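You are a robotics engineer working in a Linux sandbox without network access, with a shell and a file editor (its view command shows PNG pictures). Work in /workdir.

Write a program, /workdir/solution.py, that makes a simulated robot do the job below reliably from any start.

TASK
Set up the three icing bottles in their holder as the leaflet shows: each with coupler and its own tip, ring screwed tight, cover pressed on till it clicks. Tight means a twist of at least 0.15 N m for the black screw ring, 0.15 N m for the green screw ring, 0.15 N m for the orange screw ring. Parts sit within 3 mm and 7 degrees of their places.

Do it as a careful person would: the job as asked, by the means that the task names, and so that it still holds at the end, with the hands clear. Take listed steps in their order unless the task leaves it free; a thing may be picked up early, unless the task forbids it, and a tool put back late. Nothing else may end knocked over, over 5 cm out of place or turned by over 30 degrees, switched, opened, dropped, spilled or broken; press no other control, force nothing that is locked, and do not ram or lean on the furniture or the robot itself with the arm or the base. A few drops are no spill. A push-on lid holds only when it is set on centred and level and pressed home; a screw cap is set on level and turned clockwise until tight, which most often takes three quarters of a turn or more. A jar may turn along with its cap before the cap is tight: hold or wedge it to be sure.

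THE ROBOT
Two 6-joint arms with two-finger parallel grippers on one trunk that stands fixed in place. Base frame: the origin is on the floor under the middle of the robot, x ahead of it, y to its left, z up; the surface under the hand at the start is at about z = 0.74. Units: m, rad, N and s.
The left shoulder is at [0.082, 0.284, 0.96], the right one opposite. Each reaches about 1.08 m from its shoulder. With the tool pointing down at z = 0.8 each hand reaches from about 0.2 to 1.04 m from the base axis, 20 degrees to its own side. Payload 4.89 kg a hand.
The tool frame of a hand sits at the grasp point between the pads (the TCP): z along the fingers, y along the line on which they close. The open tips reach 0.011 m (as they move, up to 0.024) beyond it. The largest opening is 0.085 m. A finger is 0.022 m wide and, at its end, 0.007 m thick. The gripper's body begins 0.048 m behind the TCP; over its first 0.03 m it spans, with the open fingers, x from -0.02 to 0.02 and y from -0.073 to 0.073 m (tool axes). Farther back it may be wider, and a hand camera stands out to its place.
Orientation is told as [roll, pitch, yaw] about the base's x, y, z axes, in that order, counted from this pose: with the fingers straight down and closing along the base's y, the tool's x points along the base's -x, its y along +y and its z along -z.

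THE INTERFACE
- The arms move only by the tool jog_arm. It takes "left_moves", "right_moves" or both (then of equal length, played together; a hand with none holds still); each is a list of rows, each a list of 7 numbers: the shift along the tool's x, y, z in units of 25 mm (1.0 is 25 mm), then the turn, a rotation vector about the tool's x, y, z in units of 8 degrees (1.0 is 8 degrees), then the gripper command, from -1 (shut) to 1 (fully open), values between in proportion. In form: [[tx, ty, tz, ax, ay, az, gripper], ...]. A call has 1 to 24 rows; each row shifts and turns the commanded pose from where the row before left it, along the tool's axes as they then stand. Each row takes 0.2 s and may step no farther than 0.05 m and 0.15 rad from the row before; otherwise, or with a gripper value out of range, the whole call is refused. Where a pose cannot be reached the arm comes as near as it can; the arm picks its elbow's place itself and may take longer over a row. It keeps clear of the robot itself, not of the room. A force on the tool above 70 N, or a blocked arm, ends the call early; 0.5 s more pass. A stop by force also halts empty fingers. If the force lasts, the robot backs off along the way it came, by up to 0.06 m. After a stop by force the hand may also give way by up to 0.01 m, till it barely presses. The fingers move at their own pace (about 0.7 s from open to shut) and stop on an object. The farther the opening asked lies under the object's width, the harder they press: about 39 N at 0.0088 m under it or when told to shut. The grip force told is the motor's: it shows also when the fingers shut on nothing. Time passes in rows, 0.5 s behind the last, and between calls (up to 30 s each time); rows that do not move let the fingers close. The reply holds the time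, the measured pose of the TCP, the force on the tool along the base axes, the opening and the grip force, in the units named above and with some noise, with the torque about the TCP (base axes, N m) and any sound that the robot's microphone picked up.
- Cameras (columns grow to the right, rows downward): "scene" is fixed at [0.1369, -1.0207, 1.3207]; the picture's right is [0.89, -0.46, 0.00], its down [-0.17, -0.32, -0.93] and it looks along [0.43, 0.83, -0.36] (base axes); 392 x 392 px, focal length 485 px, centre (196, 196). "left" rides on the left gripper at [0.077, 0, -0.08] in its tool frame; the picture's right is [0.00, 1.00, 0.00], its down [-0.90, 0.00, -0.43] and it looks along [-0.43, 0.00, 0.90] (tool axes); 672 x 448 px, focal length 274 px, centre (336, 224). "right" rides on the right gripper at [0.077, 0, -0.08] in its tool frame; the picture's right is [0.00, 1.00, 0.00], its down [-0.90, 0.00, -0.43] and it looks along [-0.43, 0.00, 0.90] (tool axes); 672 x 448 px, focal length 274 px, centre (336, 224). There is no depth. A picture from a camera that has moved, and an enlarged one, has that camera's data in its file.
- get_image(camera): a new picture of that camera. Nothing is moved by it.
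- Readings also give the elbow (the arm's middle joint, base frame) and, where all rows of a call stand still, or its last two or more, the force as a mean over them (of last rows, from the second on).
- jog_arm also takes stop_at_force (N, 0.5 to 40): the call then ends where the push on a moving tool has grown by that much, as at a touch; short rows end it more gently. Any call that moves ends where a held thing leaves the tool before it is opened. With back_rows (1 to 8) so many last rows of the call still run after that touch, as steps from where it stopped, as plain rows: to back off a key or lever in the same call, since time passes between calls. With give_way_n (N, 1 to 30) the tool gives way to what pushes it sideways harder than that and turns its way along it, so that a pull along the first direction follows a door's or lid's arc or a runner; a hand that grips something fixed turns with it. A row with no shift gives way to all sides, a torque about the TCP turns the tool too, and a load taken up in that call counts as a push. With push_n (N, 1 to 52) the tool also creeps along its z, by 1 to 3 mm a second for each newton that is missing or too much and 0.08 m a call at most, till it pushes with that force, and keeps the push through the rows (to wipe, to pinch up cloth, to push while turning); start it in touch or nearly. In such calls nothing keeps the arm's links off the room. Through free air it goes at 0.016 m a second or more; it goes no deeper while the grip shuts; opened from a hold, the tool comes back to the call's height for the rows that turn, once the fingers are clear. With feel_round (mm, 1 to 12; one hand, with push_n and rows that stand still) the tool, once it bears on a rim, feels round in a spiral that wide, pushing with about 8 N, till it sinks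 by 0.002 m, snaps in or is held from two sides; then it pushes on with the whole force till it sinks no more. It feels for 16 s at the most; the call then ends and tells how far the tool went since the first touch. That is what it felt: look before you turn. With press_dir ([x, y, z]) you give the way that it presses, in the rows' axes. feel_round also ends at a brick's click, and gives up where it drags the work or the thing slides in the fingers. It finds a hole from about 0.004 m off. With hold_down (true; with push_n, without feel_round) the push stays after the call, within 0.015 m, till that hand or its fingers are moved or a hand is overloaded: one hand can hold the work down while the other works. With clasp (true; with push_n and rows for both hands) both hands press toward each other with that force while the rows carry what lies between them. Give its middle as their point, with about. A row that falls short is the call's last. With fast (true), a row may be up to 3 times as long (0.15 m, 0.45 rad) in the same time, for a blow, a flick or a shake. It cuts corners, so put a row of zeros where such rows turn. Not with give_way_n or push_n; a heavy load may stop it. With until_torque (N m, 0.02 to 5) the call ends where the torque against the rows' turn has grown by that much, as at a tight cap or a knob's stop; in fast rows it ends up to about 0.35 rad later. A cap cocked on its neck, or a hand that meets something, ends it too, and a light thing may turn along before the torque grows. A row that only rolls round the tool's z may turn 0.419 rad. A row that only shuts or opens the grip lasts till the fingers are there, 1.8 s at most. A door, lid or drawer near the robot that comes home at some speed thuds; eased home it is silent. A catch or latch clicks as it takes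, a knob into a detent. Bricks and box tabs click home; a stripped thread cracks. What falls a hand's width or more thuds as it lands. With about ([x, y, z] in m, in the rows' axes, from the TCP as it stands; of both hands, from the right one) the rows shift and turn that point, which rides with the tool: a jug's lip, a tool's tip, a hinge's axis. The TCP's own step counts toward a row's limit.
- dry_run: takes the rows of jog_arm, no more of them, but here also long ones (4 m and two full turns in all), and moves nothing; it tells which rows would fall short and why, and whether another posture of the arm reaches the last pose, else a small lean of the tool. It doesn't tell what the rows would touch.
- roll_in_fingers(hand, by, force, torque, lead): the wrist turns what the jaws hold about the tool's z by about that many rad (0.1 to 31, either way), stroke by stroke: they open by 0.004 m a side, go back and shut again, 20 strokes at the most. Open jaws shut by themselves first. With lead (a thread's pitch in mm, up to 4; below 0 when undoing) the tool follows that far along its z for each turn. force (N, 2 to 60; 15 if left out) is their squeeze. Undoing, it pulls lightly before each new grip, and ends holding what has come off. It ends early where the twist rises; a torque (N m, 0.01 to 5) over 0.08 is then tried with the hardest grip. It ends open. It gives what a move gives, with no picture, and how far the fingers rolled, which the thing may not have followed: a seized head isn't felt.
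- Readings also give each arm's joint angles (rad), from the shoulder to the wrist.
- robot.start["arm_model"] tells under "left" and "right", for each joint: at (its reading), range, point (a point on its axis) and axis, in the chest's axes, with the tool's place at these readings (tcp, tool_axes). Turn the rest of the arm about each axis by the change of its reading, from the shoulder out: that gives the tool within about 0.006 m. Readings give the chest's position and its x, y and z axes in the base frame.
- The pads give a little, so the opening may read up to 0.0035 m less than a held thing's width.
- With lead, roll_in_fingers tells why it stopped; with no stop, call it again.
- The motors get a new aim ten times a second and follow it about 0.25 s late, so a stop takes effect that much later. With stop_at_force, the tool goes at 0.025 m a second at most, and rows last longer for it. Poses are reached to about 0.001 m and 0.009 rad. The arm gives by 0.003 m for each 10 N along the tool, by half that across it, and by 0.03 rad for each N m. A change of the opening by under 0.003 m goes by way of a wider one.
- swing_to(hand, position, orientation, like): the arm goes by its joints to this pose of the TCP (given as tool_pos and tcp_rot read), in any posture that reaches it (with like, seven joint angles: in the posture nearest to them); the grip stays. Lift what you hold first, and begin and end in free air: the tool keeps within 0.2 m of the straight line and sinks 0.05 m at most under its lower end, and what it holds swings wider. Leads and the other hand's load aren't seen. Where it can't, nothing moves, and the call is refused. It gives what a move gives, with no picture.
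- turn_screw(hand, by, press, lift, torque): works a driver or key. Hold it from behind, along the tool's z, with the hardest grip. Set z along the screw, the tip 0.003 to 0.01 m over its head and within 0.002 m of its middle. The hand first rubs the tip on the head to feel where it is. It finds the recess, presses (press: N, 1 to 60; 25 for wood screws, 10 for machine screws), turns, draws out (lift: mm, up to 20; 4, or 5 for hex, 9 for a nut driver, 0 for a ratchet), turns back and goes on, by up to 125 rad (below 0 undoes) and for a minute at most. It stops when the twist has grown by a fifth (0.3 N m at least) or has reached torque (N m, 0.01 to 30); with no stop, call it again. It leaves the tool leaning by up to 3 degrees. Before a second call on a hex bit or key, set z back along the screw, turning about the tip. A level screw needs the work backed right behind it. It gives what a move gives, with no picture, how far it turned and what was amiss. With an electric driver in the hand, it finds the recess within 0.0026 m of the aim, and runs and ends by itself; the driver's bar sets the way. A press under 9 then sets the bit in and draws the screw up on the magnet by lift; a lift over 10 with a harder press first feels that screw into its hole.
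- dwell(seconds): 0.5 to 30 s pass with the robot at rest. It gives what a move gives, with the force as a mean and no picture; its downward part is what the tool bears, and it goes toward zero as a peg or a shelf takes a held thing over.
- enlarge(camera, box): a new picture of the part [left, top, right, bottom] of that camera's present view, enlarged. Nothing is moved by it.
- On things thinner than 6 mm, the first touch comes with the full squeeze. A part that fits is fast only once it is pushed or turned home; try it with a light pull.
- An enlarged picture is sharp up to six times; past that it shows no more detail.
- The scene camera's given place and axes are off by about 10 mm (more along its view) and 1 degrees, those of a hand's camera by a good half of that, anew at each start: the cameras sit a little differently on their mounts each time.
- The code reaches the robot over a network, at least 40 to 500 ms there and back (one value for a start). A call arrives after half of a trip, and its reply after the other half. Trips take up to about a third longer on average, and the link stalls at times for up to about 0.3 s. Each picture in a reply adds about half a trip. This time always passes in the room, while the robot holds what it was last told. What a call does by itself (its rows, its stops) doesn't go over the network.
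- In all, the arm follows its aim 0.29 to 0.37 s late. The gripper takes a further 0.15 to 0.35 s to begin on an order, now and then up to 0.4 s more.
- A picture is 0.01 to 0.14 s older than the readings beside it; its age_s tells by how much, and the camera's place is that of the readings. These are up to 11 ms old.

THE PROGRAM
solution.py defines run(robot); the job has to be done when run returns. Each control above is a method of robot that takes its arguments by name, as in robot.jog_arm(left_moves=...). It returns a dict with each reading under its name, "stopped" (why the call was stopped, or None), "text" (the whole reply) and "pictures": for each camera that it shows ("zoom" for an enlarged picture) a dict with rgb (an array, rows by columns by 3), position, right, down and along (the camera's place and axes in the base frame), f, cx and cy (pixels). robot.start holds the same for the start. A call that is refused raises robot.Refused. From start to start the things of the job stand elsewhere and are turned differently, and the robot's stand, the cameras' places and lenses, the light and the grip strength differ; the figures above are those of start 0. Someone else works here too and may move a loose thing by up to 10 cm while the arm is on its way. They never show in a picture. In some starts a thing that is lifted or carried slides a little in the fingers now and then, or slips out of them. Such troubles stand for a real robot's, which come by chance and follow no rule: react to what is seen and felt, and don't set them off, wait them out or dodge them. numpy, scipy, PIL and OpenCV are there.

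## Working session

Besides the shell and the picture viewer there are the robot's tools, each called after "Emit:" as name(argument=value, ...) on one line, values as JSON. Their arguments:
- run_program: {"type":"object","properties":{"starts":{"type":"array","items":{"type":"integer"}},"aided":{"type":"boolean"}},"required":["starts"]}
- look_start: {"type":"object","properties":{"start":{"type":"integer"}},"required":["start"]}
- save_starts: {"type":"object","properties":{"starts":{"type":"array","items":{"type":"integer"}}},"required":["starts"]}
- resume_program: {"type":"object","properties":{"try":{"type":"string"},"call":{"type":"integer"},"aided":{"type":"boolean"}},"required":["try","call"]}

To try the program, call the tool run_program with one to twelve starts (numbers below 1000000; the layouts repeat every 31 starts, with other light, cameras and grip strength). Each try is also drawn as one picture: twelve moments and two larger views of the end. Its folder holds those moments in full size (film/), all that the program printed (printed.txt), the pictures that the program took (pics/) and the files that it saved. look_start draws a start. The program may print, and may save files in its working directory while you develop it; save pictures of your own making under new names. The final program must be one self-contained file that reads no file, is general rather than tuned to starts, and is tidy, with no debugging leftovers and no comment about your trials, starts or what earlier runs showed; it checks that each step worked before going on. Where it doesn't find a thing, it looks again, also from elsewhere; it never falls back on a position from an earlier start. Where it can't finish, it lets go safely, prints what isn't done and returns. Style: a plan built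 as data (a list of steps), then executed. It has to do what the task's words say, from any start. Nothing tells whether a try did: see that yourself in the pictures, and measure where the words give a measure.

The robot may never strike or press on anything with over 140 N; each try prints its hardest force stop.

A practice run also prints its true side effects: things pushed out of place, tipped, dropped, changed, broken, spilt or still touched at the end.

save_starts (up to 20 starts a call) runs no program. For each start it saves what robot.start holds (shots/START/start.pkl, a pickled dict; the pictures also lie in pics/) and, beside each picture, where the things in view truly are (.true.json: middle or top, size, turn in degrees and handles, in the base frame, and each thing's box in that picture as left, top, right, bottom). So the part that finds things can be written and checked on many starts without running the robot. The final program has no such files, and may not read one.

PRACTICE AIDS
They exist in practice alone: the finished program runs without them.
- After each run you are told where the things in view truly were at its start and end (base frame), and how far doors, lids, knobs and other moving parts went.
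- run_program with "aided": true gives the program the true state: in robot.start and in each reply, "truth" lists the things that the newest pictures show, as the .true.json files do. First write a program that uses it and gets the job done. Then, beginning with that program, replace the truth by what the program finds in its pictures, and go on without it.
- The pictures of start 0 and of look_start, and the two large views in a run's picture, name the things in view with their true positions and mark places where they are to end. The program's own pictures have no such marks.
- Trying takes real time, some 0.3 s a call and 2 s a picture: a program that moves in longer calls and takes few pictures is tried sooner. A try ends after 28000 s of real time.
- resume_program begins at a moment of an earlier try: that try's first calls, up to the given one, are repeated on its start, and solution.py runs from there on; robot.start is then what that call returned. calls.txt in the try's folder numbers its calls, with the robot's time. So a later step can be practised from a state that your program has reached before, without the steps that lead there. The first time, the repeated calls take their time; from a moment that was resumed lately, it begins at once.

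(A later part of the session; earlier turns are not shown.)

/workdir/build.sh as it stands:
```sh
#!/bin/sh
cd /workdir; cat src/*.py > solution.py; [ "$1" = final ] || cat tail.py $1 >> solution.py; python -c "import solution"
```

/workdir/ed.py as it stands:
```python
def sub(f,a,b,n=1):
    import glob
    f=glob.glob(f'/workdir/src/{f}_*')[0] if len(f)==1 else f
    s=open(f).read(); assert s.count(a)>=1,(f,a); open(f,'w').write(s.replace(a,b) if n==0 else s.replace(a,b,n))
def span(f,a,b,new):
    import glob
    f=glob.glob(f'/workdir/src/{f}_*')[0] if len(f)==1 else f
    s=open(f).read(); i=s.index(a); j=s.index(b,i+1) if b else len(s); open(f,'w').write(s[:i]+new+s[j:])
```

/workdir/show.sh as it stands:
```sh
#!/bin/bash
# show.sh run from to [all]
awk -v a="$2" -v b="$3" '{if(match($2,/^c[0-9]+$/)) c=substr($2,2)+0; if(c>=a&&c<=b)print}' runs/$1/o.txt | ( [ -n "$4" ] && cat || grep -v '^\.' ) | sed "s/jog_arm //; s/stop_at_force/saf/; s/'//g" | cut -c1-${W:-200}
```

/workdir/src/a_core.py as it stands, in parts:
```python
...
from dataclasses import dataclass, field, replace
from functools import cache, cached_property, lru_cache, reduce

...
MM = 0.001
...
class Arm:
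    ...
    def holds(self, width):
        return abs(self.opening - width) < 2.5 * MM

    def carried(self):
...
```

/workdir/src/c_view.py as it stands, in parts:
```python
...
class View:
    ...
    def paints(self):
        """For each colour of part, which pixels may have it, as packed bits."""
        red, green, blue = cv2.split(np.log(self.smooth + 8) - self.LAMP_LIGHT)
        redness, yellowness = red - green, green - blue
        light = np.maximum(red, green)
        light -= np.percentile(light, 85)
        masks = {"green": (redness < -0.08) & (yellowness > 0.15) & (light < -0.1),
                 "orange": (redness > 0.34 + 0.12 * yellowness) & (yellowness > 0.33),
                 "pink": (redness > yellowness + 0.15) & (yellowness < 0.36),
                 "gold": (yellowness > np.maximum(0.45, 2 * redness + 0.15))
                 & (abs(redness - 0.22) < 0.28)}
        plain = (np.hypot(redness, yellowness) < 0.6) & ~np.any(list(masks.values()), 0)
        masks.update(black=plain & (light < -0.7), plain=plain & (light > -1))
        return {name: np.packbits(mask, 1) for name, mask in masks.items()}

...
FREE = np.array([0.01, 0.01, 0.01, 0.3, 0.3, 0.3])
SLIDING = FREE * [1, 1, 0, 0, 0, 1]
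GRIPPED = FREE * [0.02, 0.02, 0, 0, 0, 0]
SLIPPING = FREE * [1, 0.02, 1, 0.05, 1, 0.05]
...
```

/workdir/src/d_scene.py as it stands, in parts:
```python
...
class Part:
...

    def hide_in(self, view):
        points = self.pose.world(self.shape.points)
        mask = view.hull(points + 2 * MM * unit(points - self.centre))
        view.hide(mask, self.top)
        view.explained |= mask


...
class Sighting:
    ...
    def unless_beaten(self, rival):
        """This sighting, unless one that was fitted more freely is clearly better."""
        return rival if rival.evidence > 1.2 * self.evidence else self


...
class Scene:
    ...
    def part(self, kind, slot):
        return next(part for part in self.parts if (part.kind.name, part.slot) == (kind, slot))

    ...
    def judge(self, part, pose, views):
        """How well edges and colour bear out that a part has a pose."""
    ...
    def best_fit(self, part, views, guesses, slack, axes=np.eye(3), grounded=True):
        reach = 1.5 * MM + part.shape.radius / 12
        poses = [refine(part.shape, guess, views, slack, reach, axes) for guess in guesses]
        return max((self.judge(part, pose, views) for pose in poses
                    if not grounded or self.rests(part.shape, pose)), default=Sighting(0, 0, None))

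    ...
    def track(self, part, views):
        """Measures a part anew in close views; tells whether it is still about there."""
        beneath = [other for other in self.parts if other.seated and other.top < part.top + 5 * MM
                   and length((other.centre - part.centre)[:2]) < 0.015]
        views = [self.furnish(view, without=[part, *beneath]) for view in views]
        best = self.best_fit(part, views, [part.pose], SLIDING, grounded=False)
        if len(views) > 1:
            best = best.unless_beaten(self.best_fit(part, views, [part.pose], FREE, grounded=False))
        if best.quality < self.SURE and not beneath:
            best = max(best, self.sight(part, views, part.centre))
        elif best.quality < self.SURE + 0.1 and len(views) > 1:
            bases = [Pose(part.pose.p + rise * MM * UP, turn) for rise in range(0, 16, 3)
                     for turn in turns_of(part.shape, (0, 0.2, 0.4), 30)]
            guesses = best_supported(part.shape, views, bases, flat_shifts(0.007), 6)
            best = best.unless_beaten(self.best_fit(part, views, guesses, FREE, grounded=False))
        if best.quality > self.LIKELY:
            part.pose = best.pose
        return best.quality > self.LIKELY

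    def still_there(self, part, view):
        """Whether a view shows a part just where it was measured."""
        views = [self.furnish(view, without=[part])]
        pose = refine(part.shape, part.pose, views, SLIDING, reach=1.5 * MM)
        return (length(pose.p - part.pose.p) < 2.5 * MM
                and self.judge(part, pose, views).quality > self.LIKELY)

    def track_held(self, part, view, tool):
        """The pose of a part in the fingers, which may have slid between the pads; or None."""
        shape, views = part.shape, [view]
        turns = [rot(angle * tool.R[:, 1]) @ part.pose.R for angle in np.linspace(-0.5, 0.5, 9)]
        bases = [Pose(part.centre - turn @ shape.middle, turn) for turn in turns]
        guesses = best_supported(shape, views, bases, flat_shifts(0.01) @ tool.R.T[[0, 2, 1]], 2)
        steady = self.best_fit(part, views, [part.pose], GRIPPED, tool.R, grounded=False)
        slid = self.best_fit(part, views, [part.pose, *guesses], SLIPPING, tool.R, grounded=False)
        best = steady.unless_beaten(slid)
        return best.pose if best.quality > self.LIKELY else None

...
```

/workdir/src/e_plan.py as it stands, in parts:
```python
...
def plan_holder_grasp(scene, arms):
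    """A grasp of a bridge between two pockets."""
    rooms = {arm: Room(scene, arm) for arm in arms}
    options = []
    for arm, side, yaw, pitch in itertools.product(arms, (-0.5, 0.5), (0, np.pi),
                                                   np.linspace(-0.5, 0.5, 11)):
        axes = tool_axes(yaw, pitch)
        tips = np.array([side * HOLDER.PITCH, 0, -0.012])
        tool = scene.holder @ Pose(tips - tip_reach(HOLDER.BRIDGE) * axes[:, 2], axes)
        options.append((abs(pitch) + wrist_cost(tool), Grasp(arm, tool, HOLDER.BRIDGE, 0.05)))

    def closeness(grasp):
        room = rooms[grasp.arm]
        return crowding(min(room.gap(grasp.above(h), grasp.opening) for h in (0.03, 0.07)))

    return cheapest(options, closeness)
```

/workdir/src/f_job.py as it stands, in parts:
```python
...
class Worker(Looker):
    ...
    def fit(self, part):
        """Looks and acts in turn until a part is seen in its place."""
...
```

```bash
cd /workdir && W=170 ./show.sh 014_start53 269 365; echo; W=170 ./show.sh 014_start56 271 340; W=150 ./show.sh 014_start56 278 287 a | grep '^\.'
```

```text
t c269 p93 521s track coupler for t True 2 0.82 0.85 [517.8 62.1 844.0] t0.0 d[0.5 -0.4 0.0]   TRUE tip coupler [0.2 -0.1 -0.5] t0
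# c269 p93 521s fit the silver round tip real 586 cpu 63
t c273 p95 528s track silver round  True 2 0.67 0.75 [830.5 -194.9 752.1] t108.6 d[-0.6 -0.1 0.6]   TRUE silver round [0.8 0.3 0.3] t109
t c277 p97 534s track silver round  True 2 0.71 0.75 [830.7 -194.9 752.1] t108.6 d[0.2 0.0 -0.0]   TRUE silver round [0.6 0.3 0.3] t109
g c277 p97 534s grasp silver round  right direct=False lean1 hold-110 open37 [835.3 -193.8 771.8]
t c282 p98 550s still True 0.83  TRUE silver round [0.6 0.3 0.3] t109
t c297 p103 574s find 5 4cpu [(silver round , [831.3 -195.4 751.5] t107.0)]
fit the silver round tip: the fingers missed the silver round tip
t c301 p105 584s track silver round  True 2 0.65 0.60 max0.38 [831.2 -195.2 751.5] t107.0 d[-0.1 0.3 0.0]   TRUE silver round [0.1 -0.0 0.5] t108
t c305 p107 591s track silver round  True 2 0.67 0.73 max0.38 [831.4 -195.4 751.5] t107.0 d[0.2 -0.2 0.0]   TRUE silver round [-0.2 0.2 0.5] t108
g c305 p107 591s grasp silver round  right direct=False lean33 hold-140 open37 [825.3 -197.0 767.9]
t c307 p108 597s still True 0.77  TRUE silver round [-0.2 0.2 0.5] t108
t c319 p110 623s track silver round  True 2 0.67 0.80 [659.8 11.3 764.4] t108.6 d[0.6 -0.4 1.6]   TRUE silver round [0.1 -0.0 0.1] t108
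t c323 p112 629s track silver round  True 2 0.76 0.79 [660.0 11.2 764.4] t108.6 d[0.2 -0.1 -0.0]   TRUE silver round [0.0 0.0 0.1] t108
g c323 p112 629s grasp silver round  left direct=False lean39 hold70 open37 [673.8 23.6 779.3]
t c328 p113 646s still True 0.91  TRUE silver round [0.0 0.0 0.1] t108
t c340 p115 677s track silver round  True 2 0.39 0.77 [729.3 78.3 751.9] t2.2 d[-0.5 -2.4 -7.2]   TRUE silver round [-0.2 -0.9 0.1] t0
t c344 p117 683s track silver round  True 2 0.75 0.85 [729.1 78.2 751.9] t2.2 d[-0.2 -0.1 0.0]   TRUE silver round [-0.0 -0.9 0.1] t0
g c344 p117 683s grasp silver round  left direct=True lean2 hold0 open37 [729.0 79.2 778.8]
t c346 p118 687s still True 0.72  TRUE silver round [-0.0 -0.9 0.1] t0
t c352 p119 699s holder True [0.94 0.3] [0.05 -0.51 0.0] -0.10
t c353 p120 699s track coupler for t True 1 0.82 [633.4 182.2 844.0] t0.0 d[-0.3 0.5 -0.0] seat[0.0 -0.1 -0.0]  TRUE tip coupler [0.6 -0.2 -0.5] t0
t c354 p121 699s held silver round  0.58 0.67 max0.64 d[-0.16 -0.15 -0.31] ax[-0.2 -0.6 -57.3]  TRUE silver round [-0.1 0.3 -0.2] t2
- c359 p121 711s l {push_n: 4} [633.3 182.2 881.0] F[-0.2 0.2 4.9] M[-0.02 0.01 -0.01] w17.9   
t c365 p123 720s track silver round  True 2 0.87 0.88 [633.8 182.1 854.6] t0.0 d[0.3 -0.1 -0.0]   TRUE silver round [0.2 -0.1 -0.6] t0
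# c365 p123 720s fit the gold grass tip real 743 cpu 78

t c271 p93 493s track coupler for t True 2 0.84 0.84 [811.4 40.5 844.0] t0.0 d[0.0 -0.2 0.0]   TRUE tip coupler [0.6 -0.5 -0.5] t0
# c271 p93 493s fit the silver round tip real 551 cpu 60
t c276 p95 506s track silver round  True 2 0.71 0.80 [616.1 -458.8 751.5] t107.0 d[0.9 -0.3 0.0]   TRUE silver round [-0.5 0.3 0.5] t108
t c280 p97 512s track silver round  True 2 0.67 0.82 [615.8 -459.0 752.7] t108.6 d[-0.3 -0.2 1.2]   TRUE silver round [-0.2 0.3 -0.3] t108
g c280 p97 512s grasp silver round  right direct=False lean44 hold65 open37 [631.2 -471.8 766.5]
t c283 p98 521s still True 0.88  TRUE silver round [-0.2 0.3 -0.3] t108
t c299 p103 548s find 5 3cpu [(silver round , [615.3 -458.6 751.5] t107.0)]
fit the silver round tip: the fingers missed the silver round tip
t c303 p105 557s track silver round  True 2 0.73 0.81 [615.6 -459.2 751.5] t107.0 d[0.3 -0.6 0.0]   TRUE silver round [-0.1 0.6 0.5] t108
t c307 p107 563s track silver round  True 2 0.72 0.83 [615.6 -459.0 752.4] t108.7 d[-0.0 0.2 0.8]   TRUE silver round [0.0 0.3 0.1] t108
g c307 p107 563s grasp silver round  right direct=False lean64 hold-45 open37 [633.5 -473.9 762.3]
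t c309 p108 568s still True 0.88  TRUE silver round [0.0 0.3 0.1] t108
t c322 p110 596s track silver round  True 2 0.43 0.90 [634.1 52.4 752.1] t0.2 d[3.0 -0.7 -8.3]   TRUE silver round [-0.1 -0.4 -0.1] t0
t c326 p112 602s track silver round  True 2 0.89 0.89 [634.0 52.4 752.1] t0.2 d[-0.0 0.0 0.0]   TRUE silver round [-0.1 -0.4 -0.1] t0
g c326 p112 602s grasp silver round  left direct=True lean0 hold0 open37 [634.1 52.4 779.0]
t c331 p113 618s still True 0.84  TRUE silver round [-0.1 -0.4 -0.1] t0
t c337 p114 630s holder True [0.95 0.32] [0.47 -0.05 -0.0] 0.09
t c338 p115 630s track coupler for t True 1 0.89 [803.4 207.8 844.0] t0.0 d[-0.1 -0.2 -0.0] seat[0.4 -0.0 -0.0]  TRUE tip coupler [-0.4 0.2 -0.5] t0
t c339 p116 630s held silver round  0.87 0.84 max0.83 d[-0.3 0.08 -0.0] ax[-0.3 -0.0 -57.3]  TRUE silver round [-0.3 -0.1 -0.3] t0
. c279 p96 512s r {} [624.5 -415.1 884.5] F[0.2 -0.1 0.9] M[0.02 0.01 0.0] w85.2   
. c281 p97 519s r {} [627.9 -470.6 848.8] F[0.3 0.4 0.2] M[-0.02 0.01 0.02] w38.1   
. c282 p97 521s r {} [628.5 -470.6 813.4] F[-0.5 -0.7 0.5] M[0.0 -0.01 -0.02] w38.1   
. c284 p98 524s r {saf: 8} [631.0 -471.1 767.9] F[0.3 -0.5 0.1] M[0.03 -0.01 0.01] w38.1   
. c285 p98 525s swing_to r {} [631.5 -471.9 766.9] F[-1.1 0.6 0.4] M[0.01 0.0 0.0] w38.1    err[0.3 -0.1 0.4]
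. c286 p98 527s r {} [631.5 -471.8 766.9] F[-0.3 -0.9 -0.3] M[0.03 -0.01 0.01] w20.1   
. c287 p98 528s r {} [631.5 -471.9 766.9] F[0.2 0.3 -0.5] M[0.02 0.01 0.01] w37.9   
```

```bash
cd /workdir && cat > /tmp/e.py <<'EOF'
from ed import *
sub('e','''    for arm, side, yaw, pitch in itertools.product(arms, (-0.5, 0.5), (0, np.pi),
''','''    for arm, side, yaw, pitch in itertools.product(arms, (-0.5, 0.5), np.radians([-90, 90]),
''')
sub('a','''        return abs(self.opening - width) < 2.5 * MM
''','''        """Whether the pads are on a thing of some width, or on a rim that stands out from it."""
        return -2.5 * MM < self.opening - width < 4.2 * MM
''')
sub('c','''        masks.update(black=plain & (light < -0.7), plain=plain & (light > -1))
''','''        masks.update(black=plain & (light < -0.7), plain=plain & (light > -1), any=plain | True)
''')
sub('d','''    def hide_in(self, view):
''','''    def by_shape_alone(self):
        """The part without its colour, which is not needed once it is known and fails in shadow."""
        return replace(self, paint="any")

    def hide_in(self, view):
''')
sub('d','''        best = self.best_fit(part, views, [part.pose], SLIDING, grounded=False)
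        if len(views) > 1:
            best = best.unless_beaten(self.best_fit(part, views, [part.pose], FREE, grounded=False))
''','''        fit = partial(self.best_fit, part.by_shape_alone() if part.pressed else part, views,
                      grounded=False)
        best = fit([part.pose], SLIDING)
        if len(views) > 1:
            best = best.unless_beaten(fit([part.pose], FREE))
''')
sub('d','''            best = best.unless_beaten(self.best_fit(part, views, guesses, FREE, grounded=False))
''','''            best = best.unless_beaten(fit(guesses, FREE))
''')
sub('d','''                and self.judge(part, pose, views).quality > self.LIKELY)''','''                and self.judge(part.by_shape_alone(), pose, views).quality > self.LIKELY)''')
sub('d','''        steady = self.best_fit(part, views, [part.pose], GRIPPED, tool.R, grounded=False)
        slid = self.best_fit(part, views, [part.pose, *guesses], SLIPPING, tool.R, grounded=False)
        best = steady.unless_beaten(slid)
''','''        fit = partial(self.best_fit, part.by_shape_alone(), views, axes=tool.R, grounded=False)
        best = fit([part.pose], GRIPPED).unless_beaten(fit([part.pose, *guesses], SLIPPING))
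''')
sub('a','lru_cache, reduce','lru_cache, partial, reduce')
EOF
PYTHONPATH=. python /tmp/e.py && ./build.sh && df -h /workdir | tail -1 && du -sh runs
```

```text
/dev/vda        252G  3.3G   78G   5% /
1.8G	runs
```

Emit:
run_program(starts=[33,43,4,5,6,7,11,13,15,18], aided=true)

```text
start 33: the program ran to its end; ended at 177 s after 80 calls; force stops 0; side effects: none; picture: runs/015_start33/film.png
truly, at the start (base frame, m): bottle holder middle [0.889, 0.021, 0.768], turned -105.0 degrees; black icing bottle middle [0.937, 0.224, 0.798], turned 176.0 degrees; tip coupler middle [0.791, 0.317, 0.763], turned -155.0 degrees; silver round tip middle [0.689, 0.149, 0.769], turned -140.0 degrees; green icing bottle middle [0.661, 0.377, 0.798], turned -83.0 degrees; tip coupler middle [0.748, 0.209, 0.763], turned -4.0 degrees; gold grass tip middle [0.622, -0.265, 0.765], turned -63.0 degrees; orange icing bottle middle [0.944, 0.443, 0.798], turned 138.0 degrees; tip coupler middle [0.986, 0.32, 0.75], turned 78.0 degrees; pink star tip middle [0.623, -0.217, 0.769], turned 20.0 degrees; black screw ring middle [0.648, 0.078, 0.763], turned -80.0 degrees; black tip cover middle [0.777, -0.197, 0.769], turned -78.0 degrees; green screw ring middle [0.605, 0.015, 0.759], turned -14.0 degrees; green tip cover middle [0.769, -0.418, 0.753], turned 40.0 degrees; orange screw ring middle [0.898, -0.16, 0.763], turned 132.0 degrees; orange tip cover middle [0.823, -0.278, 0.769], turned -166.0 degrees
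truly, at the end (base frame, m): bottle holder middle [0.889, 0.021, 0.768], turned -105.0 degrees; black icing bottle middle [0.937, 0.224, 0.798], turned 176.0 degrees; tip coupler middle [0.791, 0.317, 0.763], turned -155.0 degrees; silver round tip middle [0.689, 0.149, 0.769], turned -140.0 degrees; green icing bottle middle [0.661, 0.377, 0.798], turned -83.0 degrees; tip coupler middle [0.748, 0.209, 0.763], turned -4.0 degrees; gold grass tip middle [0.622, -0.265, 0.765], turned -63.0 degrees; orange icing bottle middle [0.944, 0.443, 0.798], turned 138.0 degrees; tip coupler middle [0.986, 0.32, 0.75], turned 78.0 degrees; pink star tip middle [0.623, -0.217, 0.769], turned 20.0 degrees; black screw ring middle [0.648, 0.078, 0.763], turned -80.0 degrees; black tip cover middle [0.777, -0.197, 0.769], turned -78.0 degrees; green screw ring middle [0.605, 0.015, 0.759], turned -14.0 degrees; green tip cover middle [0.769, -0.418, 0.753], turned 40.0 degrees; orange screw ring middle [0.898, -0.16, 0.763], turned 132.0 degrees; orange tip cover middle [0.823, -0.278, 0.769], turned -166.0 degrees

start 43: the program ran to its end; ended at 1638 s after 769 calls; force stops 0; side effects: none; picture: runs/015_start43/film.png
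truly, at the start (base frame, m): bottle holder middle [0.651, -0.036, 0.768], turned 9.0 degrees; black icing bottle middle [0.877, 0.191, 0.762], turned -107.0 degrees; tip coupler middle [0.44, -0.001, 0.751], turned 165.0 degrees; silver round tip middle [0.454, -0.139, 0.757], turned 0.0 degrees; green icing bottle middle [0.505, 0.183, 0.798], turned -65.0 degrees; tip coupler middle [0.583, 0.196, 0.763], turned 102.0 degrees; gold grass tip middle [0.818, -0.254, 0.748], turned 95.0 degrees; orange icing bottle middle [0.66, 0.09, 0.798], turned -124.0 degrees; tip coupler middle [0.751, 0.198, 0.763], turned 127.0 degrees; pink star tip middle [0.451, -0.228, 0.757], turned 7.0 degrees; black screw ring middle [0.533, 0.077, 0.763], turned 43.0 degrees; black tip cover middle [0.479, -0.316, 0.769], turned 107.0 degrees; green screw ring middle [0.586, -0.347, 0.758], turned 82.0 degrees; green tip cover middle [0.672, -0.421, 0.754], turned 155.0 degrees; orange screw ring middle [0.762, -0.203, 0.763], turned -11.0 degrees; orange tip cover middle [0.526, -0.184, 0.769], turned 77.0 degrees
truly, at the end (base frame, m): bottle holder middle [0.651, -0.036, 0.768], turned 9.0 degrees; black icing bottle middle [0.568, -0.049, 0.806], turned -80.0 degrees; tip coupler middle [0.734, -0.023, 0.855], turned 170.0 degrees; silver round tip middle [0.569, -0.049, 0.871], turned -6.0 degrees; green icing bottle middle [0.652, -0.035, 0.806], turned -81.0 degrees; tip coupler middle [0.652, -0.036, 0.855], turned 104.0 degrees; gold grass tip middle [0.651, -0.035, 0.867], turned 20.0 degrees; orange icing bottle middle [0.734, -0.023, 0.806], turned -81.0 degrees; pink star tip middle [0.735, -0.023, 0.871], turned 9.0 degrees; black screw ring middle [0.568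, -0.049, 0.853], turned 30.0 degrees; black tip cover middle [0.568, -0.049, 0.875], turned 121.0 degrees; green screw ring middle [0.652, -0.035, 0.853], turned -22.0 degrees; green tip cover middle [0.652, -0.035, 0.875], turned 80.0 degrees; orange screw ring middle [0.734, -0.023, 0.853], turned -24.0 degrees; orange tip cover middle [0.734, -0.023, 0.875], turned 74.0 degrees

start 4: the program ran to its end; ended at 1487 s after 743 calls; force stops 0; side effects: none; picture: runs/015_start4/film.png
truly, at the start (base frame, m): bottle holder middle [0.73, 0.008, 0.768], turned -90.0 degrees; black icing bottle middle [0.854, 0.056, 0.798], turned -10.0 degrees; tip coupler middle [0.655, -0.017, 0.763], turned -22.0 degrees; silver round tip middle [0.866, -0.183, 0.769], turned 41.0 degrees; green icing bottle middle [0.863, 0.481, 0.762], turned 116.0 degrees; tip coupler middle [0.629, 0.131, 0.763], turned 102.0 degrees; gold grass tip middle [0.607, -0.155, 0.765], turned -90.0 degrees; orange icing bottle middle [0.858, 0.183, 0.798], turned -104.0 degrees; tip coupler middle [0.539, -0.007, 0.751], turned -60.0 degrees; pink star tip middle [0.654, -0.194, 0.769], turned 87.0 degrees; black screw ring middle [0.769, -0.322, 0.763], turned 2.0 degrees; black tip cover middle [0.826, -0.084, 0.769], turned -173.0 degrees; green screw ring middle [0.583, -0.242, 0.763], turned 14.0 degrees; green tip cover middle [0.739, -0.413, 0.757], turned 13.0 degrees; orange screw ring middle [0.603, -0.394, 0.758], turned 82.0 degrees; orange tip cover middle [0.613, -0.079, 0.769], turned -19.0 degrees
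truly, at the end (base frame, m): bottle holder middle [0.73, 0.008, 0.768], turned -90.0 degrees; black icing bottle middle [0.731, 0.092, 0.806], turned 1.0 degrees; tip coupler middle [0.731, 0.091, 0.855], turned -3.0 degrees; silver round tip middle [0.731, 0.092, 0.871], turned 46.0 degrees; green icing bottle middle [0.73, 0.008, 0.806], turned -180.0 degrees; tip coupler middle [0.73, 0.008, 0.855], turned 99.0 degrees; gold grass tip middle [0.73, 0.008, 0.867], turned -92.0 degrees; orange icing bottle middle [0.73, -0.076, 0.806], turned -90.0 degrees; pink star tip middle [0.73, -0.076, 0.871], turned 85.0 degrees; black screw ring middle [0.731, 0.092, 0.853], turned -21.0 degrees; black tip cover middle [0.731, 0.092, 0.875], turned 156.0 degrees; green screw ring middle [0.73, 0.008, 0.853], turned 5.0 degrees; green tip cover middle [0.73, 0.008, 0.875], turned 76.0 degrees; orange screw ring middle [0.73, -0.076, 0.853], turned -49.0 degrees; orange tip cover middle [0.73, -0.076, 0.875], turned -22.0 degrees

start 5: the program ran to its end; ended at 1403 s after 639 calls; force stops 0; side effects: none; picture: runs/015_start5/film.png
truly, at the start (base frame, m): bottle holder middle [0.579, 0.016, 0.768], turned -177.0 degrees; black icing bottle middle [0.501, 0.19, 0.798], turned -132.0 degrees; tip coupler middle [0.551, 0.109, 0.763], turned -164.0 degrees; silver round tip middle [0.527, -0.094, 0.769], turned 132.0 degrees; green icing bottle middle [0.759, 0.509, 0.762], turned -112.0 degrees; tip coupler middle [0.524, 0.298, 0.763], turned -107.0 degrees; gold grass tip middle [0.75, -0.053, 0.765], turned -73.0 degrees; orange icing bottle middle [0.691, 0.191, 0.798], turned -146.0 degrees; tip coupler middle [0.605, 0.122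, 0.763], turned 54.0 degrees; pink star tip middle [0.755, 0.167, 0.769], turned 166.0 degrees; black screw ring middle [0.573, -0.16, 0.763], turned -151.0 degrees; black tip cover middle [0.756, -0.211, 0.769], turned 56.0 degrees; green screw ring middle [0.776, -0.304, 0.763], turned -144.0 degrees; green tip cover middle [0.816, -0.103, 0.757], turned 79.0 degrees; orange screw ring middle [0.82, -0.197, 0.751], turned -109.0 degrees; orange tip cover middle [0.759, -0.129, 0.769], turned -71.0 degrees
truly, at the end (base frame, m): bottle holder middle [0.579, 0.016, 0.768], turned -177.0 degrees; black icing bottle middle [0.663, 0.021, 0.806], turned -85.0 degrees; silver round tip middle [0.663, 0.021, 0.871], turned 138.0 degrees; green icing bottle middle [0.579, 0.016, 0.806], turned 94.0 degrees; tip coupler middle [0.663, 0.021, 0.855], turned -109.0 degrees; gold grass tip middle [0.578, 0.017, 0.867], turned -65.0 degrees; orange icing bottle middle [0.495, 0.012, 0.806], turned -178.0 degrees; tip coupler middle [0.495, 0.012, 0.855], turned 48.0 degrees; pink star tip middle [0.495, 0.012, 0.871], turned 163.0 degrees; black screw ring middle [0.663, 0.021, 0.853], turned -170.0 degrees; black tip cover middle [0.663, 0.021, 0.875], turned 51.0 degrees; green screw ring middle [0.579, 0.016, 0.853], turned 102.0 degrees; green tip cover middle [0.579, 0.016, 0.875], turned 70.0 degrees; orange screw ring middle [0.495, 0.012, 0.853], turned -137.0 degrees; orange tip cover middle [0.495, 0.012, 0.875], turned -71.0 degrees

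start 6: the program ran to its end; ended at 1433 s after 681 calls; force stops 0; side effects: none; picture: runs/015_start6/film.png
truly, at the start (base frame, m): bottle holder middle [0.461, 0.09, 0.768], turned -104.0 degrees; black icing bottle middle [0.739, 0.418, 0.798], turned 18.0 degrees; tip coupler middle [0.722, 0.258, 0.763], turned -30.0 degrees; silver round tip middle [0.743, -0.025, 0.769], turned -86.0 degrees; green icing bottle middle [0.582, 0.147, 0.798], turned 32.0 degrees; tip coupler middle [0.668, 0.257, 0.763], turned 116.0 degrees; gold grass tip middle [0.431, -0.086, 0.765], turned 51.0 degrees; orange icing bottle middle [0.486, 0.397, 0.798], turned 125.0 degrees; tip coupler middle [0.593, 0.064, 0.763], turned -71.0 degrees; pink star tip middle [0.699, -0.316, 0.769], turned -31.0 degrees; black screw ring middle [0.445, -0.343, 0.759], turned 107.0 degrees; black tip cover middle [0.616, -0.309, 0.769], turned 159.0 degrees; green screw ring middle [0.624, -0.057, 0.763], turned 132.0 degrees; green tip cover middle [0.502, -0.324, 0.769], turned 88.0 degrees; orange screw ring middle [0.701, -0.116, 0.763], turned -154.0 degrees; orange tip cover middle [0.641, 0.005, 0.769], turned -105.0 degrees
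truly, at the end (base frame, m): bottle holder middle [0.461, 0.09, 0.768], turned -104.0 degrees; black icing bottle middle [0.481, 0.172, 0.806], turned -12.0 degrees; green icing bottle middle [0.461, 0.09, 0.806], turned -16.0 degrees; orange icing bottle middle [0.441, 0.008, 0.806], turned 78.0 degrees; pink star tip middle [0.441, 0.008, 0.871], turned -112.0 degrees; black screw ring middle [0.481, 0.172, 0.853], turned 17.0 degrees; black tip cover middle [0.481, 0.172, 0.875], turned 72.0 degrees; green screw ring middle [0.461, 0.09, 0.853], turned 109.0 degrees; green tip cover middle [0.461, 0.09, 0.875], turned 90.0 degrees; orange screw ring middle [0.441, 0.008, 0.853], turned -167.0 degrees; orange tip cover middle [0.441, 0.008, 0.875], turned -103.0 degrees

start 7: the program ran to its end; ended at 1353 s after 682 calls; force stops 0; side effects: none; picture: runs/015_start7/film.png
truly, at the start (base frame, m): bottle holder middle [0.663, 0.04, 0.768], turned 61.0 degrees; black icing bottle middle [0.528, 0.307, 0.798], turned 126.0 degrees; tip coupler middle [0.834, 0.065, 0.763], turned 32.0 degrees; silver round tip middle [0.829, -0.091, 0.769], turned 120.0 degrees; green icing bottle middle [0.565, 0.387, 0.798], turned 63.0 degrees; tip coupler middle [0.65, 0.336, 0.763], turned 135.0 degrees; gold grass tip middle [0.496, -0.04, 0.753], turned -10.0 degrees; orange icing bottle middle [0.932, 0.363, 0.762], turned 107.0 degrees; tip coupler middle [0.87, 0.232, 0.751], turned 156.0 degrees; pink star tip middle [0.557, -0.186, 0.769], turned -52.0 degrees; black screw ring middle [0.73, -0.27, 0.763], turned 171.0 degrees; black tip cover middle [0.493, -0.189, 0.757], turned -180.0 degrees; green screw ring middle [0.794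, -0.227, 0.763], turned 111.0 degrees; green tip cover middle [0.865, -0.241, 0.757], turned -12.0 degrees; orange screw ring middle [0.841, -0.355, 0.763], turned -111.0 degrees; orange tip cover middle [0.697, -0.186, 0.769], turned 153.0 degrees
truly, at the end (base frame, m): bottle holder middle [0.663, 0.04, 0.768], turned 61.0 degrees; black icing bottle middle [0.622, -0.033, 0.806], turned 61.0 degrees; tip coupler middle [0.703, 0.115, 0.855], turned 34.0 degrees; silver round tip middle [0.622, -0.034, 0.871], turned 114.0 degrees; green icing bottle middle [0.663, 0.04, 0.806], turned 61.0 degrees; tip coupler middle [0.622, -0.033, 0.855], turned 136.0 degrees; orange icing bottle middle [0.704, 0.114, 0.806], turned -28.0 degrees; tip coupler middle [0.663, 0.04, 0.855], turned 152.0 degrees; black screw ring middle [0.622, -0.033, 0.853], turned 153.0 degrees; black tip cover middle [0.622, -0.033, 0.875], turned 179.0 degrees; green screw ring middle [0.663, 0.04, 0.853], turned 94.0 degrees; green tip cover middle [0.663, 0.04, 0.875], turned -11.0 degrees; orange screw ring middle [0.704, 0.114, 0.853], turned 171.0 degrees; orange tip cover middle [0.704, 0.114, 0.875], turned 152.0 degrees

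start 11: the program ran to its end; ended at 1438 s after 664 calls; force stops 0; side effects: none; picture: runs/015_start11/film.png
truly, at the start (base frame, m): bottle holder middle [0.681, -0.081, 0.768], turned -90.0 degrees; black icing bottle middle [0.59, 0.114, 0.798], turned -164.0 degrees; tip coupler middle [0.819, -0.078, 0.763], turned -54.0 degrees; silver round tip middle [0.715, -0.279, 0.769], turned 43.0 degrees; green icing bottle middle [0.835, 0.192, 0.798], turned -93.0 degrees; tip coupler middle [0.52, 0.195, 0.763], turned 146.0 degrees; gold grass tip middle [0.826, -0.324, 0.765], turned -49.0 degrees; orange icing bottle middle [0.567, -0.031, 0.798], turned 66.0 degrees; tip coupler middle [0.792, 0.095, 0.763], turned 82.0 degrees; pink star tip middle [0.86, -0.03, 0.757], turned -15.0 degrees; black screw ring middle [0.501, -0.321, 0.758], turned -1.0 degrees; black tip cover middle [0.834, -0.227, 0.769], turned 44.0 degrees; green screw ring middle [0.505, -0.247, 0.759], turned -94.0 degrees; green tip cover middle [0.666, -0.351, 0.769], turned 21.0 degrees; orange screw ring middle [0.612, -0.427, 0.763], turned 17.0 degrees; orange tip cover middle [0.552, -0.163, 0.769], turned 175.0 degrees
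truly, at the end (base frame, m): bottle holder middle [0.681, -0.081, 0.768], turned -90.0 degrees; black icing bottle middle [0.68, 0.003, 0.806], turned -178.0 degrees; tip coupler middle [0.68, 0.003, 0.855], turned -56.0 degrees; silver round tip middle [0.68, 0.003, 0.871], turned 48.0 degrees; green icing bottle middle [0.681, -0.081, 0.806], turned -88.0 degrees; tip coupler middle [0.682, -0.165, 0.855], turned -152.0 degrees; gold grass tip middle [0.681, -0.081, 0.867], turned -45.0 degrees; orange icing bottle middle [0.681, -0.165, 0.806], turned 92.0 degrees; tip coupler middle [0.68, -0.081, 0.855], turned 25.0 degrees; pink star tip middle [0.681, -0.165, 0.871], turned -23.0 degrees; black screw ring middle [0.68, 0.003, 0.853], turned -19.0 degrees; black tip cover middle [0.68, 0.003, 0.875], turned -32.0 degrees; green screw ring middle [0.681, -0.081, 0.853], turned -116.0 degrees; green tip cover middle [0.681, -0.081, 0.875], turned 21.0 degrees; orange screw ring middle [0.681, -0.165, 0.853], turned 1.0 degrees; orange tip cover middle [0.681, -0.165, 0.875], turned 173.0 degrees

start 13: the program ran to its end; ended at 1930 s after 840 calls; force stops 0; side effects: none; picture: runs/015_start13/film.png
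truly, at the start (base frame, m): bottle holder middle [0.71, 0.067, 0.768], turned -117.0 degrees; black icing bottle middle [0.54, 0.361, 0.798], turned -98.0 degrees; tip coupler middle [0.66, 0.285, 0.763], turned -173.0 degrees; silver round tip middle [0.536, -0.32, 0.769], turned -156.0 degrees; green icing bottle middle [0.553, 0.118, 0.798], turned -86.0 degrees; tip coupler middle [0.752, 0.38, 0.763], turned -93.0 degrees; gold grass tip middle [0.739, -0.113, 0.765], turned -45.0 degrees; orange icing bottle middle [0.794, 0.441, 0.798], turned 52.0 degrees; tip coupler middle [0.575, 0.043, 0.763], turned -92.0 degrees; pink star tip middle [0.871, 0.108, 0.757], turned 69.0 degrees; black screw ring middle [0.554, -0.154, 0.763], turned 123.0 degrees; black tip cover middle [0.6, -0.407, 0.754], turned -42.0 degrees; green screw ring middle [0.857, -0.229, 0.758], turned -30.0 degrees; green tip cover middle [0.79, -0.203, 0.769], turned -123.0 degrees; orange screw ring middle [0.829, -0.111, 0.763], turned 180.0 degrees; orange tip cover middle [0.731, -0.311, 0.769], turned -127.0 degrees
truly, at the end (base frame, m): bottle holder middle [0.71, 0.067, 0.768], turned -117.0 degrees; black icing bottle middle [0.749, 0.142, 0.806], turned -116.0 degrees; tip coupler middle [0.672, -0.008, 0.855], turned -166.0 degrees; silver round tip middle [0.749, 0.143, 0.871], turned -159.0 degrees; green icing bottle middle [0.71, 0.067, 0.806], turned -117.0 degrees; gold grass tip middle [0.71, 0.067, 0.867], turned -51.0 degrees; orange icing bottle middle [0.671, -0.007, 0.806], turned 63.0 degrees; pink star tip middle [0.671, -0.007, 0.871], turned 72.0 degrees; black screw ring middle [0.749, 0.142, 0.853], turned -1.0 degrees; black tip cover middle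 [0.749, 0.142, 0.875], turned 72.0 degrees; green screw ring middle [0.71, 0.067, 0.853], turned -58.0 degrees; green tip cover middle [0.71, 0.067, 0.875], turned -123.0 degrees; orange screw ring middle [0.671, -0.007, 0.853], turned 161.0 degrees; orange tip cover middle [0.671, -0.007, 0.875], turned 125.0 degrees

start 15: the program ran to its end; ended at 1556 s after 704 calls; force stops 0; side effects: none; picture: runs/015_start15/film.png
truly, at the start (base frame, m): bottle holder middle [0.633, 0.024, 0.768], turned -84.0 degrees; black icing bottle middle [0.691, 0.224, 0.798], turned -11.0 degrees; tip coupler middle [0.845, 0.205, 0.763], turned -128.0 degrees; silver round tip middle [0.906, 0.073, 0.769], turned -168.0 degrees; green icing bottle middle [0.684, 0.493, 0.762], turned 141.0 degrees; tip coupler middle [0.81, 0.143, 0.763], turned -87.0 degrees; gold grass tip middle [0.854, -0.398, 0.748], turned 29.0 degrees; orange icing bottle middle [0.773, -0.004, 0.798], turned -162.0 degrees; tip coupler middle [0.857, -0.07, 0.763], turned -88.0 degrees; pink star tip middle [0.77, -0.101, 0.769], turned 119.0 degrees; black screw ring middle [0.628, -0.347, 0.763], turned 149.0 degrees; black tip cover middle [0.914, -0.209, 0.769], turned 142.0 degrees; green screw ring middle [0.818, 0.063, 0.763], turned 96.0 degrees; green tip cover middle [0.804, -0.405, 0.757], turned 112.0 degrees; orange screw ring middle [0.813, -0.227, 0.763], turned -13.0 degrees; orange tip cover middle [0.665, -0.227, 0.769], turned 26.0 degrees
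truly, at the end (base frame, m): bottle holder middle [0.633, 0.024, 0.768], turned -84.0 degrees; black icing bottle middle [0.624, 0.108, 0.806], turned 8.0 degrees; silver round tip middle [0.625, 0.107, 0.871], turned -164.0 degrees; green icing bottle middle [0.633, 0.024, 0.806], turned -85.0 degrees; gold grass tip middle [0.633, 0.024, 0.867], turned -47.0 degrees; orange icing bottle middle [0.642, -0.059, 0.806], turned -173.0 degrees; tip coupler middle [0.641, -0.059, 0.855], turned -85.0 degrees; pink star tip middle [0.642, -0.059, 0.871], turned 106.0 degrees; black screw ring middle [0.624, 0.108, 0.853], turned 40.0 degrees; black tip cover middle [0.624, 0.108, 0.875], turned 139.0 degrees; green screw ring middle [0.633, 0.024, 0.853], turned 83.0 degrees; green tip cover middle [0.633, 0.024, 0.875], turned 20.0 degrees; orange screw ring middle [0.642, -0.059, 0.853], turned -25.0 degrees; orange tip cover middle [0.642, -0.059, 0.875], turned 29.0 degrees

start 18: the program ran to its end; ended at 1346 s after 652 calls; force stops 0; side effects: none; picture: runs/015_start18/film.png
truly, at the start (base frame, m): bottle holder middle [0.538, 0.054, 0.768], turned -88.0 degrees; black icing bottle middle [0.701, 0.524, 0.762], turned 3.0 degrees; tip coupler middle [0.736, 0.038, 0.763], turned -135.0 degrees; silver round tip middle [0.819, -0.07, 0.757], turned -50.0 degrees; green icing bottle middle [0.849, 0.147, 0.762], turned 102.0 degrees; tip coupler middle [0.628, 0.123, 0.763], turned 59.0 degrees; gold grass tip middle [0.641, -0.278, 0.765], turned -31.0 degrees; orange icing bottle middle [0.694, 0.285, 0.798], turned 38.0 degrees; tip coupler middle [0.622, 0.367, 0.763], turned 143.0 degrees; pink star tip middle [0.582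, -0.312, 0.769], turned 127.0 degrees; black screw ring middle [0.693, -0.079, 0.763], turned -72.0 degrees; black tip cover middle [0.604, -0.179, 0.769], turned 140.0 degrees; green screw ring middle [0.76, -0.344, 0.758], turned -73.0 degrees; green tip cover middle [0.766, -0.046, 0.769], turned -66.0 degrees; orange screw ring middle [0.736, -0.235, 0.763], turned -118.0 degrees; orange tip cover middle [0.508, -0.127, 0.769], turned -80.0 degrees
truly, at the end (base frame, m): bottle holder middle [0.538, 0.054, 0.768], turned -88.0 degrees; black icing bottle middle [0.535, 0.138, 0.806], turned 3.0 degrees; tip coupler middle [0.541, -0.031, 0.855], turned -136.0 degrees; silver round tip middle [0.536, 0.139, 0.871], turned -51.0 degrees; green icing bottle middle [0.538, 0.053, 0.806], turned -89.0 degrees; tip coupler middle [0.538, 0.054, 0.855], turned 26.0 degrees; gold grass tip middle [0.538, 0.054, 0.867], turned -21.0 degrees; orange icing bottle middle [0.541, -0.03, 0.806], turned 3.0 degrees; tip coupler middle [0.535, 0.139, 0.855], turned 146.0 degrees; pink star tip middle [0.541, -0.031, 0.871], turned 40.0 degrees; black screw ring middle [0.535, 0.138, 0.853], turned -89.0 degrees; black tip cover middle [0.535, 0.138, 0.875], turned 143.0 degrees; green screw ring middle [0.538, 0.053, 0.853], turned -177.0 degrees; green tip cover middle [0.538, 0.053, 0.875], turned -65.0 degrees; orange screw ring middle [0.541, -0.03, 0.853], turned -139.0 degrees; orange tip cover middle [0.541, -0.03, 0.875], turned -136.0 degrees
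```

```bash
cd /workdir; python odd.py 015 r; W=200 ./show.sh 015_start33 60 100 a
```

```text
== runs/015_start11 # c664 p202 1438s end real 1312
fit the coupler for the green bottle: the fingers missed the coupler for the green bottle
== runs/015_start13 # c840 p240 1930s end real 1603
fit the silver round tip: the arm has no clear way
fit the black ring: the arm has no clear way
fit the black ring: the arm has no clear way
fit the black ring: the arm has no clear way
fit the black ring: the arm has no clear way
fit the black ring: the arm has no clear way
g c577 p173 grasp green ring right direct=False lean20 hold-10 open53 [861.9 -230.2 772.2]
g c714 p204 grasp black cover right direct=False lean42 hold65 open46 [597.8 -399.3 768.8]
fit the black cover: the arm has no clear way
== runs/015_start15 # c704 p212 1556s end real 1386
g c116 p49 grasp green bottle left direct=False lean45 hold45 open60 [681.1 510.3 769.0]
fit the coupler for the black bottle: the fingers missed the coupler for the black bottle
g c358 p122 grasp gold grass ti right direct=False lean64 hold-35 open28 [855.4 -409.5 762.1]
== runs/015_start18 # c652 p205 1346s end real 1309
g c86 p40 grasp black bottle left direct=False lean45 hold45 open60 [699.7 541.4 769.0]
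! c94 p41 l {stop_at_force: 4} [511.2 305.7 818.1] F[-0.4 -0.3 0.8] w44.0   stopped in row 3 (left hand): the force on the tool changed by as much as was asked
g c131 p54 grasp green bottle left direct=False lean10 hold-80 open60 [860.2 149.3 771.8]
== runs/015_start33 # c80 p36 177s end real 327
fit the black bottle: the arm has no clear way
fit the black bottle: the arm has no clear way
fit the black bottle: the arm has no clear way
fit the black bottle: the arm has no clear way
fit the black bottle: the arm has no clear way
fit the black bottle: the arm has no clear way
Not done: fit the black bottle
== runs/015_start4 # c743 p218 1487s end real 1394
g c123 p49 grasp green bottle left direct=False lean45 hold-45 open60 [866.4 497.2 769.0]
reseat orange ring
reseat orange ring
reseat orange ring
reseat orange ring
reseat orange ring
fit the orange ring: the orange ring is not in its place yet
== runs/015_start43 # c769 p238 1638s end real 1473
g c85 p40 grasp black bottle left direct=False lean0 hold-90 open60 [858.1 197.6 771.9]
fit the black bottle: the black bottle has moved
g c112 p52 grasp black bottle left direct=False lean50 hold140 open60 [906.6 209.1 771.8]
g c132 p57 grasp black bottle left direct=False lean45 hold-45 open60 [687.0 307.5 780.9]
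g c367 p129 grasp gold grass ti right direct=False lean3 hold-95 open37 [817.0 -253.9 769.7]
g c385 p134 grasp gold grass ti left direct=False lean19 hold80 open37 [652.1 -186.2 779.9]
g c667 p208 grasp green cover right direct=False lean57 hold-50 open46 [680.0 -412.3 765.0]
reseat green cover
- c731 p226 r {push_n: 12} [651.0 -35.9 887.4] F[-0.8 -2.6 11.4] w30.8   
- c732 p226 r {push_n: 20} [651.1 -35.5 881.2] F[-3.4 -0.4 20.4] w30.8   
- c733 p226 r {push_n: 30} [651.2 -35.3 881.1] F[-1.5 -1.6 29.5] w30.8   
! c734 p226 r {} [651.9 -35.4 880.3] F[0.2 -0.2 0.3] w46.9  pop 
== runs/015_start5 # c639 p197 1403s end real 1297
g c113 p49 grasp green bottle left direct=False lean45 hold-45 open60 [765.7 524.8 769.0]
== runs/015_start6 # c681 p210 1433s end real 1314
fit the coupler for the green bottle: the coupler for the green bottle has moved
== runs/015_start7 # c682 p206 1353s end real 1291
g c152 p58 grasp orange bottle left direct=False lean10 hold80 open60 [917.0 358.5 771.8]
reseat pink star tip
. c60 p26 114s r {} [857.0 -13.3 957.6] F[-0.3 -0.7 0.0] M[0.02 0.04 0.02] w85.2   
. c62 p27 119s r {} [652.9 -25.9 939.8] F[0.5 0.7 -0.7] M[-0.02 -0.04 0.01] w85.2   
. c64 p28 122s r {} [786.5 -31.6 939.7] F[0.6 -0.3 0.6] M[0.01 -0.03 -0.02] w85.2   
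. c66 p29 124s r {} [880.7 -28.7 928.4] F[0.1 0.4 -0.2] M[-0.02 -0.01 0.0] w85.2   
. c68 p30 127s r {} [906.1 -197.1 937.4] F[0.8 -0.3 0.0] M[0.05 -0.03 0.01] w85.2   
. c70 p31 130s r {} [799.2 -195.0 938.6] F[-0.1 0.5 0.6] M[0.01 0.0 -0.01] w85.2   
. c72 p32 133s r {} [654.9 -198.9 940.2] F[0.9 0.4 0.3] M[-0.02 0.03 -0.01] w85.2   
. c74 p33 136s r {} [651.5 -369.7 939.4] F[-0.7 -0.7 0.0] M[0.0 0.01 0.02] w85.2   
. c76 p34 139s r {} [804.2 -366.0 939.4] F[-0.3 -0.7 -0.1] M[0.0 -0.01 -0.01] w85.2   
. c78 p35 142s r {} [906.3 -369.1 937.8] F[-0.9 0.5 0.2] M[0.01 -0.01 0.01] w85.2   
t c79 p36 142s cal 18 [79.5 -2.2 -85.1] [888.8 21.0 783.8] -105.26 [0.88 0.6]
t c79 p36 142s find 36 38cpu [(green ring, [610.4 14.9 749.2] t31.1), (green cover, [766.4 -434.5 758.6] t107.0), (coupler for t, [977.4 323.1 757.0] t125.0)]
# c79 p36 142s fit the black bottle real 292 cpu 49
. c80 p36 177s r {} [357.7 -578.6 1095.9] F[0.1 0.5 -0.2] M[-0.03 0.02 0.01] w85.2   
fit the black bottle: the arm has no clear way
fit the black bottle: the arm has no clear way
fit the black bottle: the arm has no clear way
fit the black bottle: the arm has no clear way
fit the black bottle: the arm has no clear way
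fit the black bottle: the arm has no clear way
# c80 p36 177s take the hands away real 327 cpu 52
Not done: fit the black bottle
Not done: fit the green bottle
Not done: fit the orange bottle
Not done: fit the coupler for the black bottle
Not done: fit the coupler for the green bottle
Not done: fit the coupler for the orange bottle
Not done: fit the silver round tip
Not done: fit the gold grass tip
Not done: fit the pink star tip
Not done: fit the black ring
Not done: screw the black ring tight
Not done: fit the green ring
Not done: screw the green ring tight
Not done: fit the orange ring
Not done: screw the orange ring tight
Not done: fit the black cover
Not done: fit the green cover
Not done: fit the orange cover
# c80 p36 177s end real 327
```

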